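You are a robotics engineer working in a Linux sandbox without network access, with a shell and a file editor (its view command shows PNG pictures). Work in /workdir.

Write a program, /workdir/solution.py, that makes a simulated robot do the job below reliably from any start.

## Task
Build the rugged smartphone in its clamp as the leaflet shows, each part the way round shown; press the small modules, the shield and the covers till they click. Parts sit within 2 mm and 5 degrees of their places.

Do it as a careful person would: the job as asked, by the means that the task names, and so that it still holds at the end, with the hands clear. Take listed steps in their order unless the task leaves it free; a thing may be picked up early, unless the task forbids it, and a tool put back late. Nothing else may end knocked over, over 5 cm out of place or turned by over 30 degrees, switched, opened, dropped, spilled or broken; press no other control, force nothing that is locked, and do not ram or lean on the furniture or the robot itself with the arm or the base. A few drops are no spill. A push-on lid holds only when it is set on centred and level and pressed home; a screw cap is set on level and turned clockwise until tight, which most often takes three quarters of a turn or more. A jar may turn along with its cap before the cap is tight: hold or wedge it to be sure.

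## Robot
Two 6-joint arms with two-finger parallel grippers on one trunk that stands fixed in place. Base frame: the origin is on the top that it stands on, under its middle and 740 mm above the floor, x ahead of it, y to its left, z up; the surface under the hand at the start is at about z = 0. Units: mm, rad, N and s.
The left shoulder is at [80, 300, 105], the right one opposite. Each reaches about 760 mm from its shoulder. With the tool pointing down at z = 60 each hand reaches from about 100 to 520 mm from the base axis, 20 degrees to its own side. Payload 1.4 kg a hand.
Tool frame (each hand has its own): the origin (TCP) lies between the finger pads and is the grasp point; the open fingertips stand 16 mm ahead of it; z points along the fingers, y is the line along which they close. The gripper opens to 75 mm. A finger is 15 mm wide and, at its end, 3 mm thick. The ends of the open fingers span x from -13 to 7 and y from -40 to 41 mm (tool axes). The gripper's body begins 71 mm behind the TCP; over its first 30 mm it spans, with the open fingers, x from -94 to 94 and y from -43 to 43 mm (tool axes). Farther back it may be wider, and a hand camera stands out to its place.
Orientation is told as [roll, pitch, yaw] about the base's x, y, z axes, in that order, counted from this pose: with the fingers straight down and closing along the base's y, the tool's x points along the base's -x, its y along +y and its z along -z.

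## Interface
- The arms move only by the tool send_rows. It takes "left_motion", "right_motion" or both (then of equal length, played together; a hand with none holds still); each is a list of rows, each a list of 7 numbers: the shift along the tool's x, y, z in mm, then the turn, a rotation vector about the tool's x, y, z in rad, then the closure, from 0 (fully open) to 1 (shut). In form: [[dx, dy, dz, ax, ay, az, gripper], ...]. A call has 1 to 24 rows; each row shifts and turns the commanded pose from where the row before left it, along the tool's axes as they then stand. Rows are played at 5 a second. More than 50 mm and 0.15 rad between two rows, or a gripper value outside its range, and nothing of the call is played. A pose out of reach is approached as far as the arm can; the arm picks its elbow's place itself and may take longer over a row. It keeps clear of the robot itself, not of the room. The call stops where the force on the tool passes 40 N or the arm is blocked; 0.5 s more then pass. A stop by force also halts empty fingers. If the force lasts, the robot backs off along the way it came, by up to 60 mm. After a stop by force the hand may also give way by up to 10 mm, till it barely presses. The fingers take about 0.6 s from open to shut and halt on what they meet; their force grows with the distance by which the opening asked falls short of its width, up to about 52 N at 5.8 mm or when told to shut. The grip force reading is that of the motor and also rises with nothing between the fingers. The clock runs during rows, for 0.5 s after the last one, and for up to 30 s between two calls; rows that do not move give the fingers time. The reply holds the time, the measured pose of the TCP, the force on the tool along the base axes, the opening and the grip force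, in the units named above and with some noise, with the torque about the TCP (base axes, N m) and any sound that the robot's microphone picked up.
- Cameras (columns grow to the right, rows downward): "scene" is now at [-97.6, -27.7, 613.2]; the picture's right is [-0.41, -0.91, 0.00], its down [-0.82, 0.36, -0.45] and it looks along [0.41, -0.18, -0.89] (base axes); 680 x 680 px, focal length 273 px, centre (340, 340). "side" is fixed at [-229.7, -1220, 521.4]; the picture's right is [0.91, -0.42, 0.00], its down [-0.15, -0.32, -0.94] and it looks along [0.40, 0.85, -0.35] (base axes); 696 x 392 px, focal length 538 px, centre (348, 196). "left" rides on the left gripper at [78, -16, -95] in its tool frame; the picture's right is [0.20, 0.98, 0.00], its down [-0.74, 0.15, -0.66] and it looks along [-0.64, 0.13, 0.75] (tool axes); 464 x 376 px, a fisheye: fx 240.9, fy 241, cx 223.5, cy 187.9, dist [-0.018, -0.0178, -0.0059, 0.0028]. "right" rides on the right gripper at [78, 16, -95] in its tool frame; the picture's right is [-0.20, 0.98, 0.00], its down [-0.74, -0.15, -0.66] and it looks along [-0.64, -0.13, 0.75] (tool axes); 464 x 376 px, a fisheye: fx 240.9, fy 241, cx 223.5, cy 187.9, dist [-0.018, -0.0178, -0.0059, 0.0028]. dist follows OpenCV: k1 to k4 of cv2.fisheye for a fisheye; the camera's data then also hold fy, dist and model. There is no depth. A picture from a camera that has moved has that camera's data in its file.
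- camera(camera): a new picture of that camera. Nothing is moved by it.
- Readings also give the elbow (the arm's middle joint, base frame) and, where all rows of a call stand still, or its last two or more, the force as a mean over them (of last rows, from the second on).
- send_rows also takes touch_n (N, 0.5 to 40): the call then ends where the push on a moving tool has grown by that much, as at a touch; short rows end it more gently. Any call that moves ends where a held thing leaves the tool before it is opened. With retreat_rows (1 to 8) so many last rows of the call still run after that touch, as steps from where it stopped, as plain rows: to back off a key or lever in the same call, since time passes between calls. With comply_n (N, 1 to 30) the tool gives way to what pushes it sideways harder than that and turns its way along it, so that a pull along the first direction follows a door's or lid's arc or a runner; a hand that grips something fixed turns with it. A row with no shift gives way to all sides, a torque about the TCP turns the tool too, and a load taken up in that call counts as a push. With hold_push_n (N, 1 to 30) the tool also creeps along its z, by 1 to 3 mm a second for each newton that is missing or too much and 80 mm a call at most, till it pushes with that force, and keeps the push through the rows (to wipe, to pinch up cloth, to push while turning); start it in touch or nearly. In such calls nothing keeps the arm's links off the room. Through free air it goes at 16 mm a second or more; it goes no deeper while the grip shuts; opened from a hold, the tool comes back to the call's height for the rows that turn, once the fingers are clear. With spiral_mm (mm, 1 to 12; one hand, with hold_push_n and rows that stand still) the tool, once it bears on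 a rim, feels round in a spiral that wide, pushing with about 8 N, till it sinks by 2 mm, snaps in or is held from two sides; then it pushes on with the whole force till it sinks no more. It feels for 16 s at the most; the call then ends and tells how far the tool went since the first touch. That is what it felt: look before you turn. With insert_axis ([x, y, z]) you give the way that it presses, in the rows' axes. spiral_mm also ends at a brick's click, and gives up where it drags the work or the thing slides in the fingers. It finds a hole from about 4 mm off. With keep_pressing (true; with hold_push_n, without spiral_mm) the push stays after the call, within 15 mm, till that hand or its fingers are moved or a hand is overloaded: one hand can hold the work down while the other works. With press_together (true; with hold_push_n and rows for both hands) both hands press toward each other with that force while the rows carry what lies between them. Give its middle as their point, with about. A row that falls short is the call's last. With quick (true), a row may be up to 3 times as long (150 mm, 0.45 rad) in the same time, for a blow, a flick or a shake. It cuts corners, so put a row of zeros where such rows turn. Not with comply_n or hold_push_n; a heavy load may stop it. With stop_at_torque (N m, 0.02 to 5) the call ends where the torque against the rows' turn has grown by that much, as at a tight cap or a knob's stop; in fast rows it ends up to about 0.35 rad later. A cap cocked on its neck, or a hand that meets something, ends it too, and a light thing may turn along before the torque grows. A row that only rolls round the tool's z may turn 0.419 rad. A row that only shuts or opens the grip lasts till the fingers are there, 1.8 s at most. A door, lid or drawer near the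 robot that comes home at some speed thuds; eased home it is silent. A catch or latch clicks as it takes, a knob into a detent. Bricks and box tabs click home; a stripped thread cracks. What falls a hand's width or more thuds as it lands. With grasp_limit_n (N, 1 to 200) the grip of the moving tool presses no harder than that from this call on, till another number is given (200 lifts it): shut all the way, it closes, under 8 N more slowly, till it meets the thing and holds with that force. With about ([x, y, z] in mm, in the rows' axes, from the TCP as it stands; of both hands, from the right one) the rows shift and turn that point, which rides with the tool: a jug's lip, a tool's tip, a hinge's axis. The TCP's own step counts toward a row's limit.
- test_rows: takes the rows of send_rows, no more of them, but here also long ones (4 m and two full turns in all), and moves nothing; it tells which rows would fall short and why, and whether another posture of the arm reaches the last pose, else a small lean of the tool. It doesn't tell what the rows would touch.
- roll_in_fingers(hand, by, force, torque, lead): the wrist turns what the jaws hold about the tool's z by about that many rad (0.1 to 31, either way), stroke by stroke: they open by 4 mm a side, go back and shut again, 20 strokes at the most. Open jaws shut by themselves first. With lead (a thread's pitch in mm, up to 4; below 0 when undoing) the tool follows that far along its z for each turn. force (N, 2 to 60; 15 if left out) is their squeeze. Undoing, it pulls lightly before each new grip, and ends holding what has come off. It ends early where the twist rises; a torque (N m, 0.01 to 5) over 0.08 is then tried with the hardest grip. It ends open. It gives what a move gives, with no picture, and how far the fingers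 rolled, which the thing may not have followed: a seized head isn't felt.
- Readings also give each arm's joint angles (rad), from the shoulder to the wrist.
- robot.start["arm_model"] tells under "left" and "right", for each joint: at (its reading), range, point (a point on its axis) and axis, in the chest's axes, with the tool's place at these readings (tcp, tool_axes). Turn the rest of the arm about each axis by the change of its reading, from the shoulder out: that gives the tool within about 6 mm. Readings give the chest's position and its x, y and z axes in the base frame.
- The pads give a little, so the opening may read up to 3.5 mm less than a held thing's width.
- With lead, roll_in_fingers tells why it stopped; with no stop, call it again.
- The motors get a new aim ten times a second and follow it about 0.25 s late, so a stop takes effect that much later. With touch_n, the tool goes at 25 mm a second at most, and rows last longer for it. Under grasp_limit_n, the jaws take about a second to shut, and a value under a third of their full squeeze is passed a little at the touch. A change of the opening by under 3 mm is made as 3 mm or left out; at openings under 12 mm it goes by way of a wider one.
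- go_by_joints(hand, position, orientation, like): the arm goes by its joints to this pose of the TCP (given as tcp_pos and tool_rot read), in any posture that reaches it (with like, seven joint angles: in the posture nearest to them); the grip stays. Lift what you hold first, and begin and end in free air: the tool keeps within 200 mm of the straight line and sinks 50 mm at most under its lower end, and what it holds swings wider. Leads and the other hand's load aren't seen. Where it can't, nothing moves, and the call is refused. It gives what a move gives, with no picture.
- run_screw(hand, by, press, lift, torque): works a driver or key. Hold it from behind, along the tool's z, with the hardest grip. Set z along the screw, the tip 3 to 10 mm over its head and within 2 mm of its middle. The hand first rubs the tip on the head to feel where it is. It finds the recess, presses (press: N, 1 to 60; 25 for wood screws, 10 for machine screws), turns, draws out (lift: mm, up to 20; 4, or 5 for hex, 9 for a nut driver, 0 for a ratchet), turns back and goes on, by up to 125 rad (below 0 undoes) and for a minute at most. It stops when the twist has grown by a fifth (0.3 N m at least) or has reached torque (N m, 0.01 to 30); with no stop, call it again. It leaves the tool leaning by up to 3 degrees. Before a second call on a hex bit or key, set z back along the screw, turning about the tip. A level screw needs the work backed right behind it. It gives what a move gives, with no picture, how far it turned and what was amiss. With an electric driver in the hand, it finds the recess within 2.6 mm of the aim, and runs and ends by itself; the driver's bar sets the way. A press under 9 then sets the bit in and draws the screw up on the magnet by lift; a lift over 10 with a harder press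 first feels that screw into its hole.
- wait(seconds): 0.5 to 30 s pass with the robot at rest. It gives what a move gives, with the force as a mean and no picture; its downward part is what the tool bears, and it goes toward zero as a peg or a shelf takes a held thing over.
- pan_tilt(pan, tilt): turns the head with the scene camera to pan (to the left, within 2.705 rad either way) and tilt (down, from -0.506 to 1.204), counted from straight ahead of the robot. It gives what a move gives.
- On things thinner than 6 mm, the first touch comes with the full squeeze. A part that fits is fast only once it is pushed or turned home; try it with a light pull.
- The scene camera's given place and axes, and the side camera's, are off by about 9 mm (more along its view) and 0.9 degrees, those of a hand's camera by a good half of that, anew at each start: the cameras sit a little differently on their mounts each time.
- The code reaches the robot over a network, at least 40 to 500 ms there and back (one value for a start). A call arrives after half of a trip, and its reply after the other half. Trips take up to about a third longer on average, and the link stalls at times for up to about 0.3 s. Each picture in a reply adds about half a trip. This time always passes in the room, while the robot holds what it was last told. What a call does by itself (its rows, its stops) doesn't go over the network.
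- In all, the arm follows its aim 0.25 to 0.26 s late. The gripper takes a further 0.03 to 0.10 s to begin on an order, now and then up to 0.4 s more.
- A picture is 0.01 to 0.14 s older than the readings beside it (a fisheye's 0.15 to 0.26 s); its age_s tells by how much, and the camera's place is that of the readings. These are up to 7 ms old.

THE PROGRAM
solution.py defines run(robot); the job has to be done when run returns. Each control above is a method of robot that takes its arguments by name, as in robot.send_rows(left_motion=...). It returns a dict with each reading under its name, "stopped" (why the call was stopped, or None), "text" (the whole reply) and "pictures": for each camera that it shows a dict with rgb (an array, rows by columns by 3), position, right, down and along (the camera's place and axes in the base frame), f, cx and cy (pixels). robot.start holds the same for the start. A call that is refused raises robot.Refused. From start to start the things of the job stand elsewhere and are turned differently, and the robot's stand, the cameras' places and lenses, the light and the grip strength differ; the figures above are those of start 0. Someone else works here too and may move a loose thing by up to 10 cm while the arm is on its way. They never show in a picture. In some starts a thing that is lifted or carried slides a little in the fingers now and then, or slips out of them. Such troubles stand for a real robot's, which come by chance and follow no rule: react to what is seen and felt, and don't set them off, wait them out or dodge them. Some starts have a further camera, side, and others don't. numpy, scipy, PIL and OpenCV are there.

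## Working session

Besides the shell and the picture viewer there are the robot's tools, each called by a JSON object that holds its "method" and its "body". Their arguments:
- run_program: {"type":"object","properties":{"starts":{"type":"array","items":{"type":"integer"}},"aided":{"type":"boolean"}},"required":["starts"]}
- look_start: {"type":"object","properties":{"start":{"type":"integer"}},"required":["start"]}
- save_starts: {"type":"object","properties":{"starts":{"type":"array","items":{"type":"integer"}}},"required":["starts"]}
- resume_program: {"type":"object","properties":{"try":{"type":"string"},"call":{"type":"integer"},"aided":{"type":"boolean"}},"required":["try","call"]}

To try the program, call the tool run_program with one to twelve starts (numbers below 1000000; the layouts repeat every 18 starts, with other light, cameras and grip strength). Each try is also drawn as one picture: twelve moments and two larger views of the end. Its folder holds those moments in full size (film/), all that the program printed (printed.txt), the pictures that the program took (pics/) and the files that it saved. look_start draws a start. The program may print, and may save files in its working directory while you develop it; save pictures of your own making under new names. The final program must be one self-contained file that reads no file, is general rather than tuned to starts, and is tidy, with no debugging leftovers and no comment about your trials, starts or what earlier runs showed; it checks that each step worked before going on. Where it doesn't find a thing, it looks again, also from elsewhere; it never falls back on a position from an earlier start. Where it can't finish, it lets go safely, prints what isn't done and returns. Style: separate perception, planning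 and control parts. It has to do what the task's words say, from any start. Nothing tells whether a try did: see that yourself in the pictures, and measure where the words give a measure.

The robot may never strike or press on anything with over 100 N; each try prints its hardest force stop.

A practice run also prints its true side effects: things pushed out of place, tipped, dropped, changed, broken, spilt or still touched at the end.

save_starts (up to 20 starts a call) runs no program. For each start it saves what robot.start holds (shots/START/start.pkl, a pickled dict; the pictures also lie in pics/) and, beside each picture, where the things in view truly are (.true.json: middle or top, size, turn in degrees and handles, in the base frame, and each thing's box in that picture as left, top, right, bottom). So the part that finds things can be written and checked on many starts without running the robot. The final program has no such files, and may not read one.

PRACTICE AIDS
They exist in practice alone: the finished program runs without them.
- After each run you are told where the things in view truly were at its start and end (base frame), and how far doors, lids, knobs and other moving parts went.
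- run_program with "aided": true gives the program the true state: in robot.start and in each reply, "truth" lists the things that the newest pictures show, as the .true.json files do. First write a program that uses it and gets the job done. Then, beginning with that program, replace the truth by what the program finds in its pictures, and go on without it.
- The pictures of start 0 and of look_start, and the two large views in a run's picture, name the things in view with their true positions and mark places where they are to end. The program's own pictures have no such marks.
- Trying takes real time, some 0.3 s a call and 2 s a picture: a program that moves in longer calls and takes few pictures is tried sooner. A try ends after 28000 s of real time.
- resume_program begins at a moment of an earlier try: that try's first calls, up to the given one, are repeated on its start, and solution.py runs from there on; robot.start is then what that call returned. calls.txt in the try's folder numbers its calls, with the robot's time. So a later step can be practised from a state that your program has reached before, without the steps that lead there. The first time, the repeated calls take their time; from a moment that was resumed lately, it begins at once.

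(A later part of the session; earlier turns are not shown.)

```bash
cd /workdir/runs && for s in 1 2 5 9; do echo "== $s"; grep -E "^EST|^phone" 010_start$s/log.txt | awk '{printf "%s | ", $0} END {print ""}' | sed 's/EST //g' | cut -c1-1100; grep -c REJ 010_start$s/log.txt; grep -c fit 010_start$s/log.txt; grep -E "force|reach|blocked" 010_start$s/log.txt | cut -c1-400; done; head -60 010_start1/log.txt | cut -c1-150; grep -A18 TOUCH 010_start1/log.txt | cut -c1-130
```

```text
== 1
phone [276.51  -1.75   0.  ] -89.87752050026474 | large black camera [ 0.07 -1.26] 1.0709566669709154 | small teal camera [ 1.97 -1.44] -0.25319231177856505 | white earpiece [ 0.44 -1.51] 0.7545163855512643 | gold camera [-0.27 -2.41] 0.4725525285322472 | green main board [-0.95 -2.19] 0.6026563271592912 | copper shield [-2.07 -0.81] 0.7744006183037196 | red headphone jack [ 1.56 -1.36] 0.19473919199876244 | loudspeaker [-0.37 -2.63] 0.4650542636168971 | silver buzzer [ 0.14 -2.95] 0.9047156348850105 | silver battery [-1.58 -0.73] 0.3567622346693125 | blue charging module [ 1.73 -2.78] -0.08070595704252558 | yellow card reader [ 0.71 -3.07] 0.6804462502952937 | black camera cover [ 1.07 -1.93] 0.1698109854299099 | grey speaker cover [ 0.96 -3.41] 0.603916478375756 | orange battery door [-0.53 -2.56] 0.47510724908138596 | 
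27
319
== 2
phone [377.19  47.93  -0.  ] -90.9503176546 | large black camera [ 5.8  -2.18] -0.81363748393257 | small teal camera [0.81 1.42] -0.2625165928598796 | white earpiece [ 2.73 -0.93] 0.12484076203934594 | gold camera [ 1.66 -1.08] -0.43031734211580985 | green main board [1.46 0.2 ] -0.7304089125819399 | copper shield [3.5  0.13] -0.5177885339656922 | red headphone jack [ 3.36 -0.26] -0.5739776759012942 | loudspeaker [ 3.05 -1.98] -0.0480546432524895 | silver buzzer [1.96 0.01] -0.47224094753296175 | silver battery [ 3.58 -0.47] 0.044709501331259255 | blue charging module [ 1.08 -1.99] -0.3929064401283789 | yellow card reader [ 0.57 -2.8 ] -0.33050258261838816 | black camera cover [-1.62 -1.15] -0.8164913424222499 | grey speaker cover [-1.19 -3.55] -0.29224818055305707 | orange battery door [-2.18 -4.1 ] -0.2295655848000613 | 
72
283
  l t119.7 n1 [ 0.32  0.05 25.05]  tip [305.59  20.21  26.85] F [0.3, 0.5, -1.3] gap 74.9 0.1 stopped in row 1 (left hand): the force on the tool passed its limit at 40 N (the readings are from after the stop); the commanded pose is now the measured one ['stops so far: 1, the hardest at 40 N', 'stopped in row 1 (left hand): the force on the tool passed its limit at 40 N (the readings are from afte
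== 5
phone [324.77 102.27   0.  ] -89.51842328442294 | large black camera [-2.26 -0.19] 0.5612082214057229 | small teal camera [-2.49  3.52] 0.8095429478531522 | white earpiece [-2.36  0.8 ] 1.15354921369795 | gold camera [-2.92  1.04] 1.2782521812281136 | green main board [-2.91  2.38] 0.2486155353293149 | copper shield [-0.94  2.09] 0.00918084854449756 | red headphone jack [-2.24  2.44] 0.13402152684843896 | silver buzzer [-1.86  0.9 ] 0.6067725048864888 | yellow card reader [-0.75 -0.79] 0.38165183669199726 | silver battery [-4.69  2.82] 0.07327755753502925 | black camera cover [0.15 0.83] 0.31473028036936257 | grey speaker cover [-2.49 -0.77] 0.5920986128328276 | orange battery door [-1.06  0.72] 0.6846068193893591 | blue charging module [ 0.52 -1.71] 0.1770157252471949 | loudspeaker [ 1.66 -0.69] 0.042420215221264386 | 
19
308
== 9
phone [ 373.49 -102.23   -0.  ] -90.1905283319765 | large black camera [ 1.9  -2.55] -0.5395505835187027 | white earpiece [-1.71  0.06] 0.4290274456867192 | gold camera [-22.46 -47.42] 0.5054361857617088 | copper shield [0.77 0.12] -0.837393603895984 | loudspeaker [-0.85 -0.7 ] -0.5573346056075935 | silver buzzer [-1.19  1.68] -0.5232281821893056 | silver battery [-0.97  0.02] -0.6291215044292772 | small teal camera [ 0.34 -1.09] 0.05192638249987151 | green main board [-1.73 -2.48] 0.008617940779883886 | red headphone jack [-2.12 -3.3 ] 0.042834977917115075 | blue charging module [-0.8  -3.01] -0.7092630447428406 | yellow card reader [-2.3  -1.97] -0.25931545334565187 | black camera cover [-1.55 -3.98] 0.05329073629543521 | grey speaker cover [-1.98 -3.  ] -0.10124775166854195 | orange battery door [-1.99 -4.5 ] 0.2898515667709547 | 
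32
292
    fit left                 sup 0.06 n 315 sur 1.0 REJECTED
    fit right                sup 0.13 n 296 sur 1.0 REJECTED
  l t1.9 n6 [ 95.03  93.3  -21.7 ]  tip [291.57 380.54 119.34] F [1.0, 0.2, 0.9] gap 74.9 0.1  
  r t3.6 n6 [ 95.32 -93.34 -14.03]  tip [ 291.91 -377.74  119.75] F [1.7, -0.3, 0.5] gap 74.9 0.1  
  l t7.2 n14 [-133.48 -346.15   24.17]  tip [295.55 -11.1  100.82] F [-1.8, 2.1, -0.9] gap 74.9 0.0  
look left 
    fit phone                sup 0.70 n 929 sur 2.1 
    fit left                 sup 0.17 n 315 sur 2.9 REJECTED
  l t9.8 n9 [17.84  9.28 37.23]  tip [287.22   4.51  68.42] F [-2.3, 2.9, -0.9] gap 74.9 0.0  
look left 
    fit phone                sup 0.70 n 1133 sur 1.6 
    fit left                 sup 0.54 n 314 sur 5.5 
  l t13.5 n15 [-0.92 -6.78 -6.73]  tip [281.7   -0.05  67.17] F [2.8, -3.7, 1.8] gap 74.9 0.0  
look left 
    fit phone                sup 0.64 n 996 sur 3.2 
    fit left                 sup 0.51 n 296 sur 1.0 
  l t16.0 n9 [11.45  0.08 14.59]  tip [282.23   3.69  55.31] F [-0.2, -0.7, 1.1] gap 74.9 0.0  
look left 
    fit phone                sup 0.64 n 1088 sur 4.0 
    fit left                 sup 0.51 n 296 sur 0.5 
  l t19.9 n16 [147.77 321.11 -88.23]  tip [289.47 378.14 117.69] F [-0.9, -0.4, -0.4] gap 74.9 0.1  
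  r t23.3 n14 [-130.62  349.74   22.19]  tip [292.04  14.23 101.03] F [2.1, 3.0, 1.4] gap 74.9 0.0  
look right 
    fit phone                sup 0.68 n 877 sur 1.2 
    fit right                sup 0.60 n 296 sur 1.5 
  r t25.9 n9 [15.36 15.11 32.38]  tip [276.33   1.83  68.35] F [0.8, 2.2, 0.2] gap 74.9 0.0  
look right 
    fit phone                sup 0.65 n 964 sur 3.7 
    fit right                sup 0.58 n 296 sur 0.4 
  r t29.6 n15 [-1.37 -9.53 -2.77]  tip [281.42  -0.84  68.64] F [0.5, 1.5, -0.8] gap 74.9 0.0  
look right 
    fit phone                sup 0.68 n 1136 sur 3.4 
    fit right                sup 0.58 n 296 sur 1.7 
  r t32.1 n9 [11.83  0.44 15.18]  tip [278.18  -2.12  54.33] F [0.1, 2.1, 2.6] gap 74.9 0.2  
look right 
    fit phone                sup 0.64 n 965 sur 6.3 
    fit right                sup 0.58 n 296 sur 1.1 
  r t36.0 n16 [ 121.08 -325.55 -103.11]  tip [ 288.43 -378.45  120.42] F [-1.0, 0.6, -0.7] gap 74.9 0.0  
phone [276.51  -1.75   0.  ] -89.87752050026474
large black camera 13
small teal camera 23
white earpiece 21
gold camera 33
green main board 31
copper shield 16
red headphone jack 29
blue charging module 23
loudspeaker 37
silver buzzer 37
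yellow card reader 18
silver battery 24
black camera cover 17
grey speaker cover 24
orange battery door 19
  l t38.7 n8 [ -31.71 -193.39   78.17]  tip [375.8  206.77  40.84] F [0.8, -0.2, 2.4] gap 74.9 0.1  
look left large black camera
    fit left                 sup 0.53 n 295 sur 2.3 
    fit large black camera   sup 0.69 n 186 sur 2.9 
    fit silver battery       sup 0.80 n 338 sur 3.7 
  l t39.6 n1 [ 1.85 -1.06 25.53]  tip [376.18 206.41  17.4 ] F [-0.8, 1.0, 1.9] gap 74.9 0.0  
TOUCH
  l t195.3 n1 [ 0.01 -0.03  1.  ]  tip [299.94 249.93   6.29] F [0.9, -0.5, 1.0] gap 19.9 0.1  
  l t196.1 n1 [ 0.01 -0.03  1.  ]  tip [299.94 249.93   6.29] F [-0.3, 0.4, 1.0] gap 19.9 0.1  
  l t196.8 n1 [ 0.01 -0.03  1.  ]  tip [300.49 249.85   5.78] F [0.6, 1.0, 0.6] gap 19.9 0.0  
  l t197.6 n1 [ 0.01 -0.03  1.  ]  tip [300.3  249.89   4.99] F [0.3, 0.5, 0.4] gap 19.9 0.1  
  l t198.4 n1 [ 0.01 -0.03  1.  ]  tip [300.42 249.86   4.2 ] F [1.9, -0.5, 2.2] gap 19.9 0.1  
  l t199.1 n1 [ 0.01 -0.03  1.  ]  tip [300.34 249.86   4.1 ] F [1.5, -0.3, 1.8] gap 19.9 0.0  
  l t199.9 n1 [ 0.01 -0.03  1.  ]  tip [300.38 249.86   3.97] F [-0.4, -0.1, 2.6] gap 19.9 0.1  
  l t200.6 n1 [ 0.01 -0.03  1.  ]  tip [300.36 249.85   3.95] F [1.7, -0.2, 2.8] gap 19.9 0.1  
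  l t201.4 n1 [ 0.01 -0.03  1.  ]  tip [300.37 249.87   3.95] F [0.0, -0.3, 4.3] gap 19.9 0.1  
  l t202.2 n1 [ 0.01 -0.03  1.  ]  tip [300.46 249.86   3.89] F [0.7, -0.5, 5.4] gap 19.9 0.1  
  l t202.9 n1 [ 0.01 -0.03  1.  ]  tip [300.41 249.87   3.82] F [1.8, 0.0, 6.3] gap 19.9 0.0  
  l t203.7 n1 [ 0.01 -0.03  1.  ]  tip [300.48 249.85   3.75] F [2.4, -0.3, 6.8] gap 19.9 0.0  
  l t204.4 n1 [ 0.01 -0.03  1.  ]  tip [300.48 249.85   3.75] F [2.4, 0.1, 7.5] gap 19.9 0.1  
  l t205.2 n1 [ 0.01 -0.03  1.  ]  tip [300.48 249.89   3.7 ] F [2.0, -0.5, 7.9] gap 19.9 0.0  
  l t206.0 n1 [ 0.01 -0.03  1.  ]  tip [300.48 249.99   3.67] F [1.9, 0.0, 10.0] gap 19.9 0.1  
  l t206.7 n1 [ 0.01 -0.03  1.  ]  tip [300.5  249.97   3.7 ] F [2.2, -0.2, 9.6] gap 19.9 0.1  
look left touch
    fit left                 sup 0.56 n 303 sur 10.8 
--
TOUCH
  r t312.2 n1 [ 0.   -0.02  1.  ]  tip [ 300.42 -250.23    7.56] F [0.7, -1.3, -0.1] gap 19.9 0.1  
  r t312.9 n1 [ 0.   -0.02  1.  ]  tip [ 300.41 -250.19    6.23] F [1.5, 0.1, 1.2] gap 19.9 0.1  
  r t313.7 n1 [ 0.   -0.02  1.  ]  tip [ 300.99 -250.12    5.43] F [-0.4, 0.4, 0.2] gap 19.9 0.1  
  r t314.5 n1 [ 0.   -0.02  1.  ]  tip [ 300.51 -250.12    4.89] F [0.7, 0.5, 0.0] gap 19.9 0.0  
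  r t315.2 n1 [ 0.   -0.02  1.  ]  tip [ 300.51 -250.12    4.89] F [0.3, 0.1, 0.5] gap 19.9 0.0  
  r t316.0 n1 [ 0.   -0.02  1.  ]  tip [ 300.28 -250.16    3.24] F [0.3, -0.2, -0.6] gap 19.9 0.0  
  r t316.8 n1 [ 0.   -0.02  1.  ]  tip [ 301.18 -249.76    2.45] F [-0.3, 0.0, 2.0] gap 19.9 0.0  
  r t317.5 n1 [ 0.   -0.02  1.  ]  tip [ 300.78 -249.87    1.74] F [1.1, -0.5, 1.9] gap 19.9 0.0  
  r t318.3 n1 [ 0.   -0.02  1.  ]  tip [ 300.94 -249.84    1.68] F [0.7, -0.4, 2.5] gap 19.9 0.2  
  r t319.1 n1 [ 0.   -0.02  1.  ]  tip [ 300.92 -249.85    1.58] F [-0.3, -0.1, 3.2] gap 19.9 0.1  
  r t319.8 n1 [ 0.   -0.02  1.  ]  tip [ 300.92 -249.85    1.58] F [-0.1, -0.8, 3.9] gap 19.9 0.3  
  r t320.6 n1 [ 0.   -0.02  1.  ]  tip [ 300.92 -249.84    1.4 ] F [0.9, -0.9, 5.9] gap 19.9 0.1  
  r t321.3 n1 [ 0.   -0.02  1.  ]  tip [ 301.14 -249.8     1.54] F [0.0, -1.0, 5.3] gap 19.9 0.3  
  r t322.1 n1 [ 0.   -0.02  1.  ]  tip [ 301.06 -249.59    1.46] F [0.6, -0.9, 6.5] gap 19.9 0.3  
  r t322.9 n1 [ 0.   -0.02  1.  ]  tip [ 300.87 -249.58    1.34] F [1.6, -0.5, 7.1] gap 19.9 0.2  
  r t323.6 n1 [ 0.   -0.02  1.  ]  tip [ 300.86 -249.58    1.25] F [1.1, -0.3, 8.1] gap 19.9 0.0  
look right touch
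    fit right                sup 0.64 n 302 sur 10.7 
```

```bash
cd /workdir && ls && wc -l src/*.py dev/*.py && cat src/a_geometry.py src/b_shapes.py
```

```text
dev
pics
runs
shots
solution.py
src
start0
  108 src/a_geometry.py
  159 src/b_shapes.py
  292 src/c_vision.py
  219 src/d_world.py
   92 src/e_sight.py
  152 src/f_plan.py
   73 src/g_hand.py
   54 dev/ba.py
   24 dev/cam0.py
   21 dev/e1.py
   29 dev/e2.py
   38 dev/e3.py
   40 dev/e4.py
   12 dev/e5.py
   72 dev/e6.py
   18 dev/fake.py
   18 dev/hooks.py
   27 dev/kin.py
   21 dev/lib.py
   47 dev/sfit.py
   26 dev/shapes.py
   11 dev/sheet.py
   10 dev/t.py
    7 dev/t2.py
   31 dev/t3.py
   17 dev/t4.py
   32 dev/t5.py
   18 dev/truth0.py
   39 dev/xlib.py
 1707 total
import itertools
import re

import cv2
import numpy as np
from scipy import ndimage
from scipy.spatial import ConvexHull

# ======================================================================================
# Geometry. Poses are 4 x 4 matrices, twists are [shift in mm, rotation vector in rad].
# ======================================================================================

DEG = np.pi / 180
UP = np.array([0.0, 0.0, 1.0])
DOWN = np.diag([-1.0, 1.0, -1.0])


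def rotation(vector):
    return cv2.Rodrigues(np.asarray(vector, float))[0]


def rotation_vector(matrix):
    skew = 0.5 * np.array([matrix[2, 1] - matrix[1, 2], matrix[0, 2] - matrix[2, 0], matrix[1, 0] - matrix[0, 1]])
    sine, cosine = np.linalg.norm(skew), 0.5 * (np.trace(matrix) - 1)
    if cosine < -0.9:
        return cv2.Rodrigues(np.ascontiguousarray(matrix))[0].ravel()
    return skew * (np.arctan2(sine, cosine) / sine if sine > 1e-12 else 1.0)


def pose(position=(0, 0, 0), axes=np.eye(3)):
    result = np.eye(4)
    result[:3, :3], result[:3, 3] = axes, position
    return result


def flat_pose(x, y, yaw=0.0, z=0.0):
    return pose((x, y, z), rotation((0, 0, yaw)))


def from_twist(twist):
    return pose(twist[:3], rotation(twist[3:]))


def to_twist(matrix):
    return np.concatenate([matrix[:3, 3], rotation_vector(matrix[:3, :3])])


def inverse(matrix):
    return pose(-matrix[:3, :3].T @ matrix[:3, 3], matrix[:3, :3].T)


def moved(matrix, points):
    return np.asarray(points) @ matrix[:3, :3].T + matrix[:3, 3]


def shifted(matrix, shift):
    return pose(matrix[:3, 3] + shift, matrix[:3, :3])


def screw(axis, point, angle):
    """The motion that turns everything about an axis through a point."""
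    turn = rotation(axis * angle)
    return pose(point - turn @ point, turn)


def adjoint(matrix):
    """Takes a twist given in the frame of a pose to the frame that the pose is given in."""
    turn, (x, y, z) = matrix[:3, :3], matrix[:3, 3]
    return np.block([[turn, np.array([[0, -z, y], [z, 0, -x], [-y, x, 0]]) @ turn], [np.zeros((3, 3)), turn]])


def yaw_of(matrix):
    return np.arctan2(matrix[1, 0], matrix[0, 0])


def wrapped(angle, period=2 * np.pi):
    return (angle + period / 2) % period - period / 2


def orthonormal(matrix):
    u, _, v = np.linalg.svd(matrix)
    return u @ v


def unit(vectors):
    return vectors / np.maximum(np.linalg.norm(vectors, axis=-1, keepdims=True), 1e-12)


def rectangle(width, depth, x=0.0, y=0.0, radius=0.0):
    """Outline of a rectangle, with rounded corners if a radius is given."""
    points = []
    for quarter, (sx, sy) in enumerate(((1, 1), (-1, 1), (-1, -1), (1, -1))):
        for angle in (quarter + np.linspace(0, 1, 4 if radius else 1)) * np.pi / 2:
            points.append((x + sx * (width / 2 - radius) + radius * np.cos(angle),
                           y + sy * (depth / 2 - radius) + radius * np.sin(angle)))
    return np.array(points)


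def circle(diameter, x=0.0, y=0.0, corners=12):
    angles = (np.arange(corners) + 0.5) * 2 * np.pi / corners
    radius = diameter / (1 + np.cos(np.pi / corners))
    return np.stack([x + radius * np.cos(angles), y + radius * np.sin(angles)], 1)


def prism(outline, bottom, top):
    return np.array([(x, y, z) for z in (bottom, top) for x, y in outline], float)


# ======================================================================================
# What the things look like. Each thing's frame has its origin in the middle of its foot;
# x runs along the phone toward its speaker end and y away from the robot, as in the leaflet.
# ======================================================================================

TABLE = np.array([112.0, 148.0, 178.0])
FLOOR = 18.0


def solid(outline, top, colour, bottom=0.0, trust=1.0):
    return prism(outline, bottom, top), colour, trust


def label(outline, height, colour, trust=1.0):
    return solid(outline, height, colour, height - 0.1, trust)


def ring(outer, inner, top, colour, bottom=0.0, trust=1.0):
    return [solid([outer[i - 1], outer[i], inner[i], inner[i - 1]], top, colour, bottom, trust) for i in range(len(outer))]


def cover_outline(width, side):
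    """A cover for one end of the phone: the two corners on that side are round."""
    rounded, square = rectangle(width, 78, radius=8), rectangle(width, 78)
    return np.vstack([rounded[rounded[:, 0] * side > 0], square[square[:, 0] * side < 0]])


BOARD_OUTLINE = np.array([(12, 22), (3, 31), (-12, 31), (-12, -31), (12, -31)])

SOLIDS = {
    "large black camera": [
        solid(rectangle(16, 16), 7.5, (52, 52, 52)),
        solid(circle(13.0), 8.9, (50, 50, 50)),
        label(circle(8.0), 9.0, (52, 54, 72))],
    "small teal camera": [
        solid(rectangle(10, 10), 7.5, (30, 125, 120)),
        solid(circle(8.0), 8.9, (45, 45, 48)),
        label(circle(5.0), 9.0, (52, 54, 72))],
    "white earpiece": [
        solid(rectangle(12, 9), 6.9, (205, 205, 200)),
        label(rectangle(8.0, 3.0), 7.0, (45, 45, 45))],
    "gold camera": [
        solid(rectangle(13, 13), 7.5, (180, 145, 70)),
        solid(circle(10.5), 8.9, (45, 45, 48)),
        label(circle(6.5), 9.0, (52, 54, 72))],
    "green main board": [
        solid(BOARD_OUTLINE, 1.5, (45, 105, 65)),
        solid(rectangle(17.0, 31.0, 0, -7.0), 6.8, (170, 172, 175)),
        label(rectangle(14.0, 28.0, 0, -7.0), 6.9, (45, 105, 65)),
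        label(rectangle(11.0, 12.0, 0, -1.0), 7.0, (52, 52, 52)),
        label(rectangle(9.0, 8.0, 0, -15.0), 7.0, (52, 52, 52)),
        solid(rectangle(11.0, 10.0, -3.0, 21.0), 2.6, (52, 52, 52)),
        solid(rectangle(16.0, 3.0, 0, -27.5), 3.0, (205, 205, 200))],
    "copper shield": [
        solid(rectangle(21.0, 35.0), 6.0, (160, 95, 55))],
    "red headphone jack": [
        solid(rectangle(15, 8), 6.9, (185, 55, 42)),
        label(rectangle(2.0, 6.0, -4.0), 7.0, (175, 130, 60)),
        label(rectangle(2.0, 6.0), 7.0, (175, 130, 60)),
        label(rectangle(2.0, 6.0, 4.0), 7.0, (175, 130, 60))],
    "blue charging module": [
        solid(rectangle(13, 22), 1.5, (35, 52, 105)),
        solid(rectangle(12.0, 15.0), 7.0, (45, 95, 185))],
    "loudspeaker": [
        solid(rectangle(36, 24), 7.8, (72, 72, 74)),
        label(rectangle(20.0, 16.0), 7.9, (185, 185, 188)),
        label(rectangle(16.0, 12.0), 8.0, (48, 48, 48))],
    "silver buzzer": [
        solid(rectangle(20, 10), 6.9, (170, 172, 178)),
        label(rectangle(10.0, 7.0), 7.0, (135, 75, 165))],
    "yellow card reader": [
        solid(rectangle(16, 16), 6.9, (205, 178, 55)),
        label(rectangle(12.0, 12.0), 7.0, (165, 168, 175))],
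    "silver battery": [
        solid(rectangle(54, 57.0, 0, -3.5), 9.0, (185, 185, 187)),
        solid(rectangle(54, 7.0, 0, 28.5), 9.0, (45, 95, 185)),
        label(rectangle(12.0, 12.0, 0, -18.0), 9.1, (95, 95, 95), trust=0)],
    "black camera cover": [
        solid(cover_outline(56, -1), 8.0, (48, 48, 50)),
        solid(rectangle(21.0, 55.0, -14.0, 7.0, 5), 13.8, (72, 73, 78)),
        label(circle(15.0, -14.0, 23.0, 16), 13.9, (170, 170, 172)),
        label(circle(12.0, -14.0, 23.0, 16), 14.0, (42, 45, 62)),
        label(circle(12.0, -14.0, 3.5), 13.9, (170, 170, 172)),
        label(circle(9.0, -14.0, 3.5), 14.0, (42, 45, 62)),
        label(circle(9.0, -14.0, -12.5), 13.9, (170, 170, 172)),
        label(circle(6.0, -14.0, -12.5), 14.0, (42, 45, 62))],
    "grey speaker cover": [
        solid(cover_outline(50, 1), 8.0, (92, 95, 103)),
        solid(rectangle(22.0, 54.0, 0, 0, 5), 13.9, (80, 83, 90)),
        *[label(rectangle(14.0, 1.4, 0, 7.5 + 3.5 * slot), 14.0, (45, 46, 48)) for slot in range(5)]],
    "orange battery door": [
        solid(rectangle(58, 78), 8.0, (205, 100, 42)),
        solid(rectangle(18.0, 44.0, 0, 0, 4), 14.0, (58, 58, 58))],
}


class Part:
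    """place is the middle of its foot in the phone's frame. turns counts the ways round that look the same.

    Each grip is (axis that the fingers close along, x, y, width, least height of the fingertips over the foot)."""

    def __init__(self, name, place, turns, clicks, grips):
        self.name, self.place, self.turns, self.clicks, self.grips = name, pose(place), turns, clicks, grips
        corners = np.concatenate([points for points, _, _ in SOLIDS[name]])
        self.size = np.ptp(corners, axis=0)
        self.radius = np.hypot(*self.size[:2]) / 2


def across(width, depth, height=2.6):
    return [("x", 0, 0, width, height), ("y", 0, 0, depth, height)]


# In the order of the leaflet's steps.
PARTS = {part.name: part for part in (
    Part("large black camera", (-68, 23, FLOOR), 4, True, across(16, 16)),
    Part("small teal camera", (-68, -12.5, FLOOR), 4, True, across(10, 10)),
    Part("white earpiece", (-68, -27.5, FLOOR), 2, True, across(12, 9)),
    Part("gold camera", (-68, 3.5, FLOOR), 4, True, across(13, 13)),
    Part("green main board", (-43, 0, FLOOR), 1, False, [("x", 0, -4, 17, 2.8), ("y", 0, -7, 31, 3.6)]),
    Part("copper shield", (-43, -7, FLOOR + 1.5), 2, True, across(21, 35, 2.0)),
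    Part("red headphone jack", (69, -27, FLOOR), 2, True, across(15, 8)),
    Part("blue charging module", (70, -7, FLOOR), 2, True, across(12, 15)),
    Part("loudspeaker", (56, 20, FLOOR), 2, True, across(36, 24)),
    Part("silver buzzer", (47, -26, FLOOR), 2, True, across(20, 10)),
    Part("yellow card reader", (46, -5, FLOOR), 4, True, across(16, 16)),
    Part("silver battery", (3, 0, FLOOR), 1, False, across(54, 64, 3.0)),
    Part("black camera cover", (-54, 0, 22), 1, True, [("x", -14, 0, 21, 9.0), ("y", -14, 7, 55, 9.0)]),
    Part("grey speaker cover", (57, 0, 22), 1, True, [("x", 0, 0, 22, 9.0), ("y", 0, 0, 54, 9.0)]),
    Part("orange battery door", (3, 0, 22), 2, True, [("x", 0, 0, 18, 9.0), ("y", 0, 0, 44, 9.0)]))}


def phone_solids():
    """The empty phone in its clamp; the frame's origin is on the table under the phone's middle."""
    inner = rectangle(158.5, 72.1, radius=5)
    solids = [solid(rectangle(245.4, 86.9), 6.7, (150, 150, 152), trust=0.15),
              *[solid(rectangle(14, 53.8, side * 89.2), 17.9, (42, 88, 158), 6.7) for side in (1, -1)],
              solid(rectangle(5, 16, 107), 22, (150, 150, 152), 6.7, trust=0),
              solid(rectangle(8, 12, 118), 23, (40, 40, 40), 11, trust=0),
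              solid(inner, FLOOR, (100, 102, 107), 14, trust=0),
              *ring(rectangle(164.5, 78.1, radius=8), inner, 22, (45, 46, 48), 14, trust=0.4),
              label(rectangle(17.8, 41.9, -43, -3, 1.5), FLOOR + 0.1, (152, 92, 50)),
              label(rectangle(49.7, 59.9, 3.05, 0, 1.5), FLOOR + 0.1, (57, 59, 65))]
    for part in PARTS.values():
        x, y, z = part.place[:3, 3]
        if part.clicks and z == FLOOR:
            solids += [label(rectangle(6.6, 3.8, x, y), FLOOR + 0.14, (45, 45, 45)),
                       label(rectangle(3.8, 1.7, x, y), FLOOR + 0.24, (190, 165, 90))]
    return solids


# Three cross sections of a finger in the tool's frame, from its tip back; y counts from the pad outward.
FINGER = np.array([[(6.5, -0.1, 12.7), (-3.5, -0.3, 11.9), (6.7, 2.6, 13.0), (-3.5, 2.4, 11.9)],
                   [(9.9, 0.3, -3.0), (-14.5, -0.1, 1.3), (7.5, 6.3, -10.6), (-9.8, 5.9, 1.2)],
                   [(18.8, 3.3, -62.1), (-52.7, 2.4, -42.3), (6.4, 25.9, -58.1), (-41.7, 27.0, -46.3)]])


def finger_solids(gap):
    return [((FINGER[i:i + 2].reshape(-1, 3) + (0, gap / 2, 0)) * (1, side, 1), (52, 54, 56), 1.0)
            for side in (1, -1) for i in (0, 1)]
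```

```bash
cd /workdir && cat src/c_vision.py
```

```text
# ======================================================================================
# Perception: cameras, ray casting of the shapes, and fitting a shape to a picture
# ======================================================================================


class Picture:
    """One picture with its lens model and the camera pose that came with it."""

    def __init__(self, data, camera=None):
        self.camera = camera
        self.rgb = np.asarray(data["rgb"], np.float32)
        self.focal = np.array([data["f"], data.get("fy", data["f"])])
        self.centre = np.array([data["cx"], data["cy"]])
        self.dist = np.asarray(data["dist"]) if data.get("model") == "fisheye" else None
        self.pose = pose(data["position"], orthonormal(np.stack([data["right"], data["down"], data["along"]], 1)))
        self.size = np.array(self.rgb.shape[1::-1])
        colours = self.rgb[::4, ::4].reshape(-1, 3)
        red, _, blue = ((colours + 1) / (colours[:, 1:2] + 1)).T
        bluish = (red > 0.6) & (red < 0.95) & (blue > red * 1.18) & (blue < 1.45) & (colours[:, 1] > 50)
        self.table_colour = np.median(colours[bluish], 0) if bluish.sum() > 50 else TABLE.copy()

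    def _stretch(self, angle):
        k, square = self.dist, angle * angle
        return 1 + square * (k[0] + square * (k[1] + square * (k[2] + square * k[3])))

    def project(self, points):
        """Pixels of points given in the camera's frame."""
        if self.dist is None:
            return self.centre + self.focal * points[..., :2] / np.maximum(points[..., 2:], 1e-3)
        radius = np.hypot(points[..., :1], points[..., 1:2]) + 1e-9
        angle = np.minimum(np.arctan2(radius, points[..., 2:]), 1.4)
        return self.centre + self.focal * points[..., :2] * (angle * self._stretch(angle) / radius)

    def rays(self, pixels):
        """Unit directions of pixels in the camera's frame."""
        plane = (pixels - self.centre) / self.focal
        if self.dist is None:
            return unit(np.concatenate([plane, np.ones_like(plane[..., :1])], -1))
        radius = np.hypot(plane[..., :1], plane[..., 1:]) + 1e-9
        angle = radius
        for _ in range(6):
            angle = np.minimum(radius / self._stretch(angle), 1.4)
        return np.concatenate([plane * np.sin(angle) / radius, np.cos(angle)], -1)

    def inside(self, pixels, margin=1.0):
        result = np.all((pixels >= margin) & (pixels <= self.size - 1 - margin), -1)
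        if self.dist is not None:
            result &= np.linalg.norm((pixels - self.centre) / self.focal, axis=-1) < 0.97 - margin / self.focal[0]
        return result

    def sample(self, pixels):
        """Colours at a two-dimensional array of pixel positions."""
        return cv2.remap(self.rgb, pixels.astype(np.float32), None, cv2.INTER_CUBIC, borderMode=cv2.BORDER_REPLICATE)

    def paint(self, colours):
        """The colours that surfaces are expected to have under this picture's light."""
        return np.minimum(colours * (self.table_colour / TABLE), 255).astype(np.float32)


class Shape:
    """A rigid thing made of convex solids, each given as (corner points, colour, trust in its edges)."""

    def __init__(self, solids, outline_only=False):
        self.outline_only = outline_only
        planes, colours, edges, sides, trusts, self.spans, centres, radii = [], [], [], [], [], [], [], []
        for points, colour, trust in solids:
            hull, first = ConvexHull(points), len(planes)
            _, keep, face = np.unique(hull.equations.round(3) + 0.0, axis=0, return_index=True, return_inverse=True)
            face, decal = face.ravel(), np.ptp(points[:, 2]) < 0.25
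            for plane in hull.equations[keep]:
                planes.append(plane)
                colours.append(np.array(colour, float) * (1.0 if decal else 0.68 + 0.32 * abs(plane[2])))
            for a, triangle in enumerate(hull.simplices if trust else ()):
                for corner, b in enumerate(hull.neighbors[a]):
                    ends = points[np.delete(triangle, corner)]
                    if a < b and face[a] != face[b] and not (decal and ends[:, 2].min() < points[:, 2].max()):
                        edges.append(ends)
                        sides.append((first + face[a], first + face[b]))
                        trusts.append(trust)
            self.spans.append((first, len(planes)))
            centres.append(0.5 * (points.min(0) + points.max(0)))
            radii.append(np.linalg.norm(points - centres[-1], axis=1).max())
        self.planes, self.colours = np.array(planes), np.array(colours)
        self.edges, self.sides = np.array(edges).reshape(-1, 2, 3), np.array(sides, int).reshape(-1, 2)
        self.centres, self.radii, self.trust = np.array(centres), np.array(radii), np.array(trusts)
        self.corners = np.concatenate([solid[0] for solid in solids])

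    def cast(self, placement, rays):
        """Index of the face that each ray from the camera meets first (or -1), and one over its distance."""
        eye = inverse(placement)[:3, 3]
        local = np.ascontiguousarray((rays @ placement[:3, :3]).T, np.float32)
        height = self.planes[:, :3] @ eye + self.planes[:, 3]
        scaled = (-self.planes[:, :3] / np.where(np.abs(height) < 1e-6, 1e-6, height)[:, None]).astype(np.float32)
        distance = np.linalg.norm(self.centres - eye, axis=1)
        cone = np.where(distance > self.radii, np.sqrt(np.maximum(1 - (self.radii / distance) ** 2, 0)), -1)
        near = unit(self.centres - eye).astype(np.float32) @ local > cone[:, None] - 1e-5
        faces, nearness = np.full(len(rays), -1), np.zeros(len(rays), np.float32)
        for solid in np.flatnonzero(near.any(1)):
            first, last = self.spans[solid]
            front = height[first:last] > 0
            if not front.any():
                continue
            index = np.flatnonzero(near[solid])
            reach = scaled[first:last] @ local[:, index]
            entry = reach[front]
            closest = entry.min(0)
            hit = (closest > reach[~front].max(0)) & (closest > nearness[index])
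            faces[index[hit]] = first + np.flatnonzero(front)[entry[:, hit].argmin(0)]
            nearness[index[hit]] = closest[hit]
        return faces, nearness


def cast(bodies, rays):
    """Face labels of rays through bodies [(shape, pose in the camera's frame)] and each label's colour.

    Label 0 is the table, then follow the faces of the bodies in their order."""
    flat = rays.reshape(-1, 3)
    labels, nearest, colours = np.zeros(len(flat), int), np.zeros(len(flat), np.float32), [TABLE[None]]
    for shape, placement in bodies:
        faces, nearness = shape.cast(placement, flat)
        closer = nearness > nearest
        labels[closer], nearest[closer] = faces[closer] + sum(map(len, colours)), nearness[closer]
        colours.append(shape.colours)
    return labels.reshape(rays.shape[:-1]), np.concatenate(colours)


STEP = 0.5
PROFILE = (np.arange(20) - 9.5) * STEP
BLUR = np.exp(-0.5 * ((PROFILE[3:-3, None] - PROFILE) / 0.85) ** 2).astype(np.float32)
BLUR /= BLUR.sum(1, keepdims=True)
OPPONENT = np.array([[0.58, 0.58, 0.58], [1.0, -1.0, 0.0], [0.58, 0.58, -1.15]], np.float32)


class Edges:
    """Short colour profiles across the visible edges of a shape, as predicted and as found in a picture."""

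    def __init__(self, picture, shape, placement, others, limit=600):
        self.picture = picture
        eye = inverse(placement)[:3, 3]
        facing = (shape.planes[:, :3] @ eye + shape.planes[:, 3] > 0)[shape.sides].any(1)
        ends, sides = shape.edges[facing], shape.sides[facing]
        length = np.linalg.norm(np.diff(picture.project(moved(placement, ends)), axis=1)[:, 0], axis=1)
        counts = np.round(length / max(1.2, length.sum() / (1.6 * limit)) + 0.2).astype(int)
        edge = np.repeat(np.arange(len(ends)), counts)
        along = (np.arange(len(edge)) - np.repeat(np.cumsum(counts) - counts, counts) + 0.5) / counts[edge]
        direction = ends[edge, 1] - ends[edge, 0]
        points = ends[edge, 0] + along[:, None] * direction
        pixels = picture.project(moved(placement, points))
        tangents = unit(picture.project(moved(placement, points + 0.05 * unit(direction))) - pixels)
        normals = tangents[:, ::-1] * (1, -1)
        bodies = [(shape, placement)] + list(others)
        beside, _ = cast(bodies, picture.rays(pixels[:, None] + normals[:, None] * PROFILE[9:11, None]))
        seen = (beside[:, :, None] == sides[edge][:, None] + 1).any((1, 2)) & (beside[:, 0] != beside[:, 1])
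        seen &= picture.inside(pixels, 4) & (beside <= len(shape.planes)).any(1)
        if shape.outline_only:
            seen &= ((beside == 0) | (beside > len(shape.planes))).any(1)
        self.points, self.pixels, self.normals = points[seen], pixels[seen], normals[seen]
        self.trust = shape.trust[facing][edge][seen]
        self.spacing = float(np.mean(length[edge] / counts[edge])) if len(edge) else 1.0
        self.labels, colours = cast(bodies, picture.rays(self._across(PROFILE)))
        self.nominal = picture.paint(colours)
        self.colours = self.nominal.copy()

    def _across(self, offsets):
        return self.pixels[:, None] + self.normals[:, None] * offsets[:, None]

    def observed(self, margin):
        """The picture's profiles, longer than the predicted ones by a margin of steps at each end."""
        places = self._across((np.arange(len(BLUR) + 2 * margin) - (len(BLUR) - 1) / 2 - margin) * STEP)
        tangents = self.normals[:, None, ::-1] * (1, -1) * min(0.4 * self.spacing, 1.5)
        return (self.picture.sample(places - tangents) + self.picture.sample(places + tangents)) / 2

    def predicted(self):
        return BLUR @ self.colours[self.labels]

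    def adapt_colours(self):
        """Let each face take the colour that it has in the picture; faces that hardly show keep their own."""
        labels, count = self.labels.ravel(), len(self.colours)
        weight = np.bincount(labels, np.tile(BLUR.sum(0), len(self.labels)), count)[:, None]
        observed = self.observed(0)
        for _ in range(8):
            error = (BLUR.T @ (observed - self.predicted())).reshape(-1, 3)
            pull = np.stack([np.bincount(labels, error[:, channel], count) for channel in range(3)], 1)
            self.colours += (1.3 * (pull + 0.5 * (self.nominal - self.colours)) / (weight + 1)).astype(np.float32)
            np.clip(self.colours, 0, 255, out=self.colours)

    def match(self, reach):
        """Shifts along the normals, how well each profile matches at each shift (up to 1), and its contrast."""
        margin = int(np.ceil(reach / STEP))
        window = np.hanning(len(BLUR) + 1)[1:-1, None].astype(np.float32) ** 0.5
        wanted = np.diff(self.predicted() @ OPPONENT.T, axis=1) * window
        found = np.diff(self.observed(margin) @ OPPONENT.T, axis=1)
        found = np.lib.stride_tricks.sliding_window_view(found, len(window), 1) * window[:, 0]
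        contrast = np.sqrt((wanted ** 2).sum((1, 2)))
        energy = np.sqrt((found ** 2).sum((2, 3)) + 16 + 0.04 * contrast[:, None] ** 2)
        score = np.einsum("nkc,nsck->ns", wanted, found) / energy / (contrast[:, None] + 1e-3)
        return np.arange(-margin, margin + 1) * STEP, score, contrast

    def jacobian(self, placement):
        """How far each edge point moves along its normal for a twist of the shape in its own frame."""
        gradient = np.stack([((self.picture.project(moved(placement, self.points + 0.01 * axis)) - self.pixels)
                              * self.normals).sum(1) / 0.01 for axis in np.eye(3)], 1)
        return np.concatenate([gradient, np.cross(self.points, gradient)], 1)


class Fit:
    """A shape's pose in the camera's frame, refined from a guess with the given spread (a twist's covariance).

    information and pull are the picture's own normal equations for a twist from the pose found; support is the
    share of the shape's visible edges that were found where they belong."""

    def __init__(self, picture, shape, guess, spread, others=(), reaches=(4, 2, 1.5), limit=600):
        prior = np.linalg.inv(np.diag(np.square(spread)) if np.ndim(spread) == 1 else spread)
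        self.pose, self.support, self.count, self.edges = guess, 0.0, 0, None
        self.information, self.pull = np.zeros((6, 6)), np.zeros(6)
        for reach in reaches:
            edges = Edges(picture, shape, self.pose, others, limit)
            if len(edges.points) < 12:
                self.support = 0.0
                return
            if reach <= 2:
                edges.adapt_colours()
            step = self._solve(edges, reach, prior, to_twist(inverse(guess) @ self.pose))
            self.pose, self.edges, self.count = self.pose @ from_twist(step), edges, len(edges.points)

    def _solve(self, edges, reach, prior, offset):
        shifts, score, contrast = edges.match(reach + 1)
        jacobian = edges.jacobian(self.pose)
        strength = edges.trust * contrast ** 2 / (contrast ** 2 + 12.0 ** 2)
        left, middle, right = score[:, :-2], score[:, 1:-1], score[:, 2:]
        peaks = (middle >= left) & (middle > right) & (middle > 0.3)
        places = shifts[1:-1] + STEP * np.where(peaks, 0.5 * (left - right) / np.minimum(left + right - 2 * middle, -1e-6), 0)
        quality = np.where(peaks, middle ** 4, 0)
        trust = strength * min(edges.spacing, 4.0) / 1.2 ** 2
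        step = np.zeros(6)
        for width in np.r_[np.geomspace(max(0.7 * reach, 0.5), 0.5, 8), 0.5, 0.5]:
            share = quality * np.exp(-0.5 * ((places - (jacobian @ step)[:, None]) / width) ** 2)
            total = share.sum(1)
            target = (share * places).sum(1) / (total + 1e-9)
            belief = total / (total + 0.15)
            self.information = jacobian.T @ (jacobian * (trust * belief)[:, None])
            pull = jacobian.T @ (trust * belief * target)
            step = np.linalg.solve(self.information + prior, pull - prior @ offset)
        self.pull = pull - self.information @ step
        self.support = float((strength * belief).sum() / (strength.sum() + 1e-9))
        return step


def log_colours(rgb):
    """Brightness and two colour differences, on a scale on which a change of the light only adds a constant."""
    return np.log(np.maximum(rgb, 0).astype(np.float32) + 12) @ (OPPONENT.T * np.float32([0.8, 1.5, 1.5]))


def detail(image, valid, width):
    """What is left of a picture once its slow changes are taken out; zero where it is not valid."""
    weight = valid.astype(np.float32)[..., None]
    slow = cv2.GaussianBlur(image * weight, (0, 0), width) / (cv2.GaussianBlur(weight, (0, 0), width)[..., None] + 1e-3)
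    return (image - slow) * weight


def grid(half_width, half_depth, cell, height):
    x, y = np.meshgrid(*(np.arange(-round(half / cell), round(half / cell) + 1) * cell for half in (half_width, half_depth)))
    return np.stack([x, y, np.full_like(x, height)], -1)


def search(picture, shape, guess, radius, turns, cell, height, others=()):
    """Slide and turn a shape in its own plane, around a guess in the camera's frame.

    Gives (likeness, pose) for each turn, the best first."""
    half = np.max([np.abs(shape.corners @ rotation((0, 0, turn)).T).max(0) for turn in turns], 0)[:2] + 3 * cell
    margin = int(np.ceil(radius / cell))
    points = moved(guess, grid(*(half + margin * cell), cell, height))
    pixels = picture.project(points)
    valid = picture.inside(pixels) & (cast(others, unit(points))[0] == 0)
    width = max(2.5, 0.12 * half.min() / cell + 1)
    image = detail(cv2.GaussianBlur(log_colours(picture.sample(pixels)), (0, 0), 0.6), valid, width)
    rays = unit(points[margin:points.shape[0] - margin, margin:points.shape[1] - margin])
    found = []
    for turn in turns:
        labels, colours = cast([(shape, guess @ flat_pose(0, 0, turn))], rays)
        model = cv2.GaussianBlur(log_colours(picture.paint(colours))[labels], (0, 0), 0.8)
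        cover = cv2.dilate(np.float32(labels > 0), np.ones((5, 5)))
        model = detail(model, np.ones_like(cover), width) * cover[..., None]
        power = (model ** 2).sum(2)
        likeness = cv2.matchTemplate(image, model, cv2.TM_CCORR) / np.sqrt(
            (np.maximum(cv2.matchTemplate((image ** 2).sum(2), cover, cv2.TM_CCORR), 0) + 0.05 * power.sum())
            * (np.maximum(cv2.matchTemplate(np.float32(valid), power, cv2.TM_CCORR), 0) + 0.1 * power.sum()) + 1e-9)
        row, column = np.unravel_index(likeness.argmax(), likeness.shape)
        found.append((float(likeness[row, column]), guess @ flat_pose((column - margin) * cell, (row - margin) * cell, turn)))
    return sorted(found, key=lambda item: -item[0])
```

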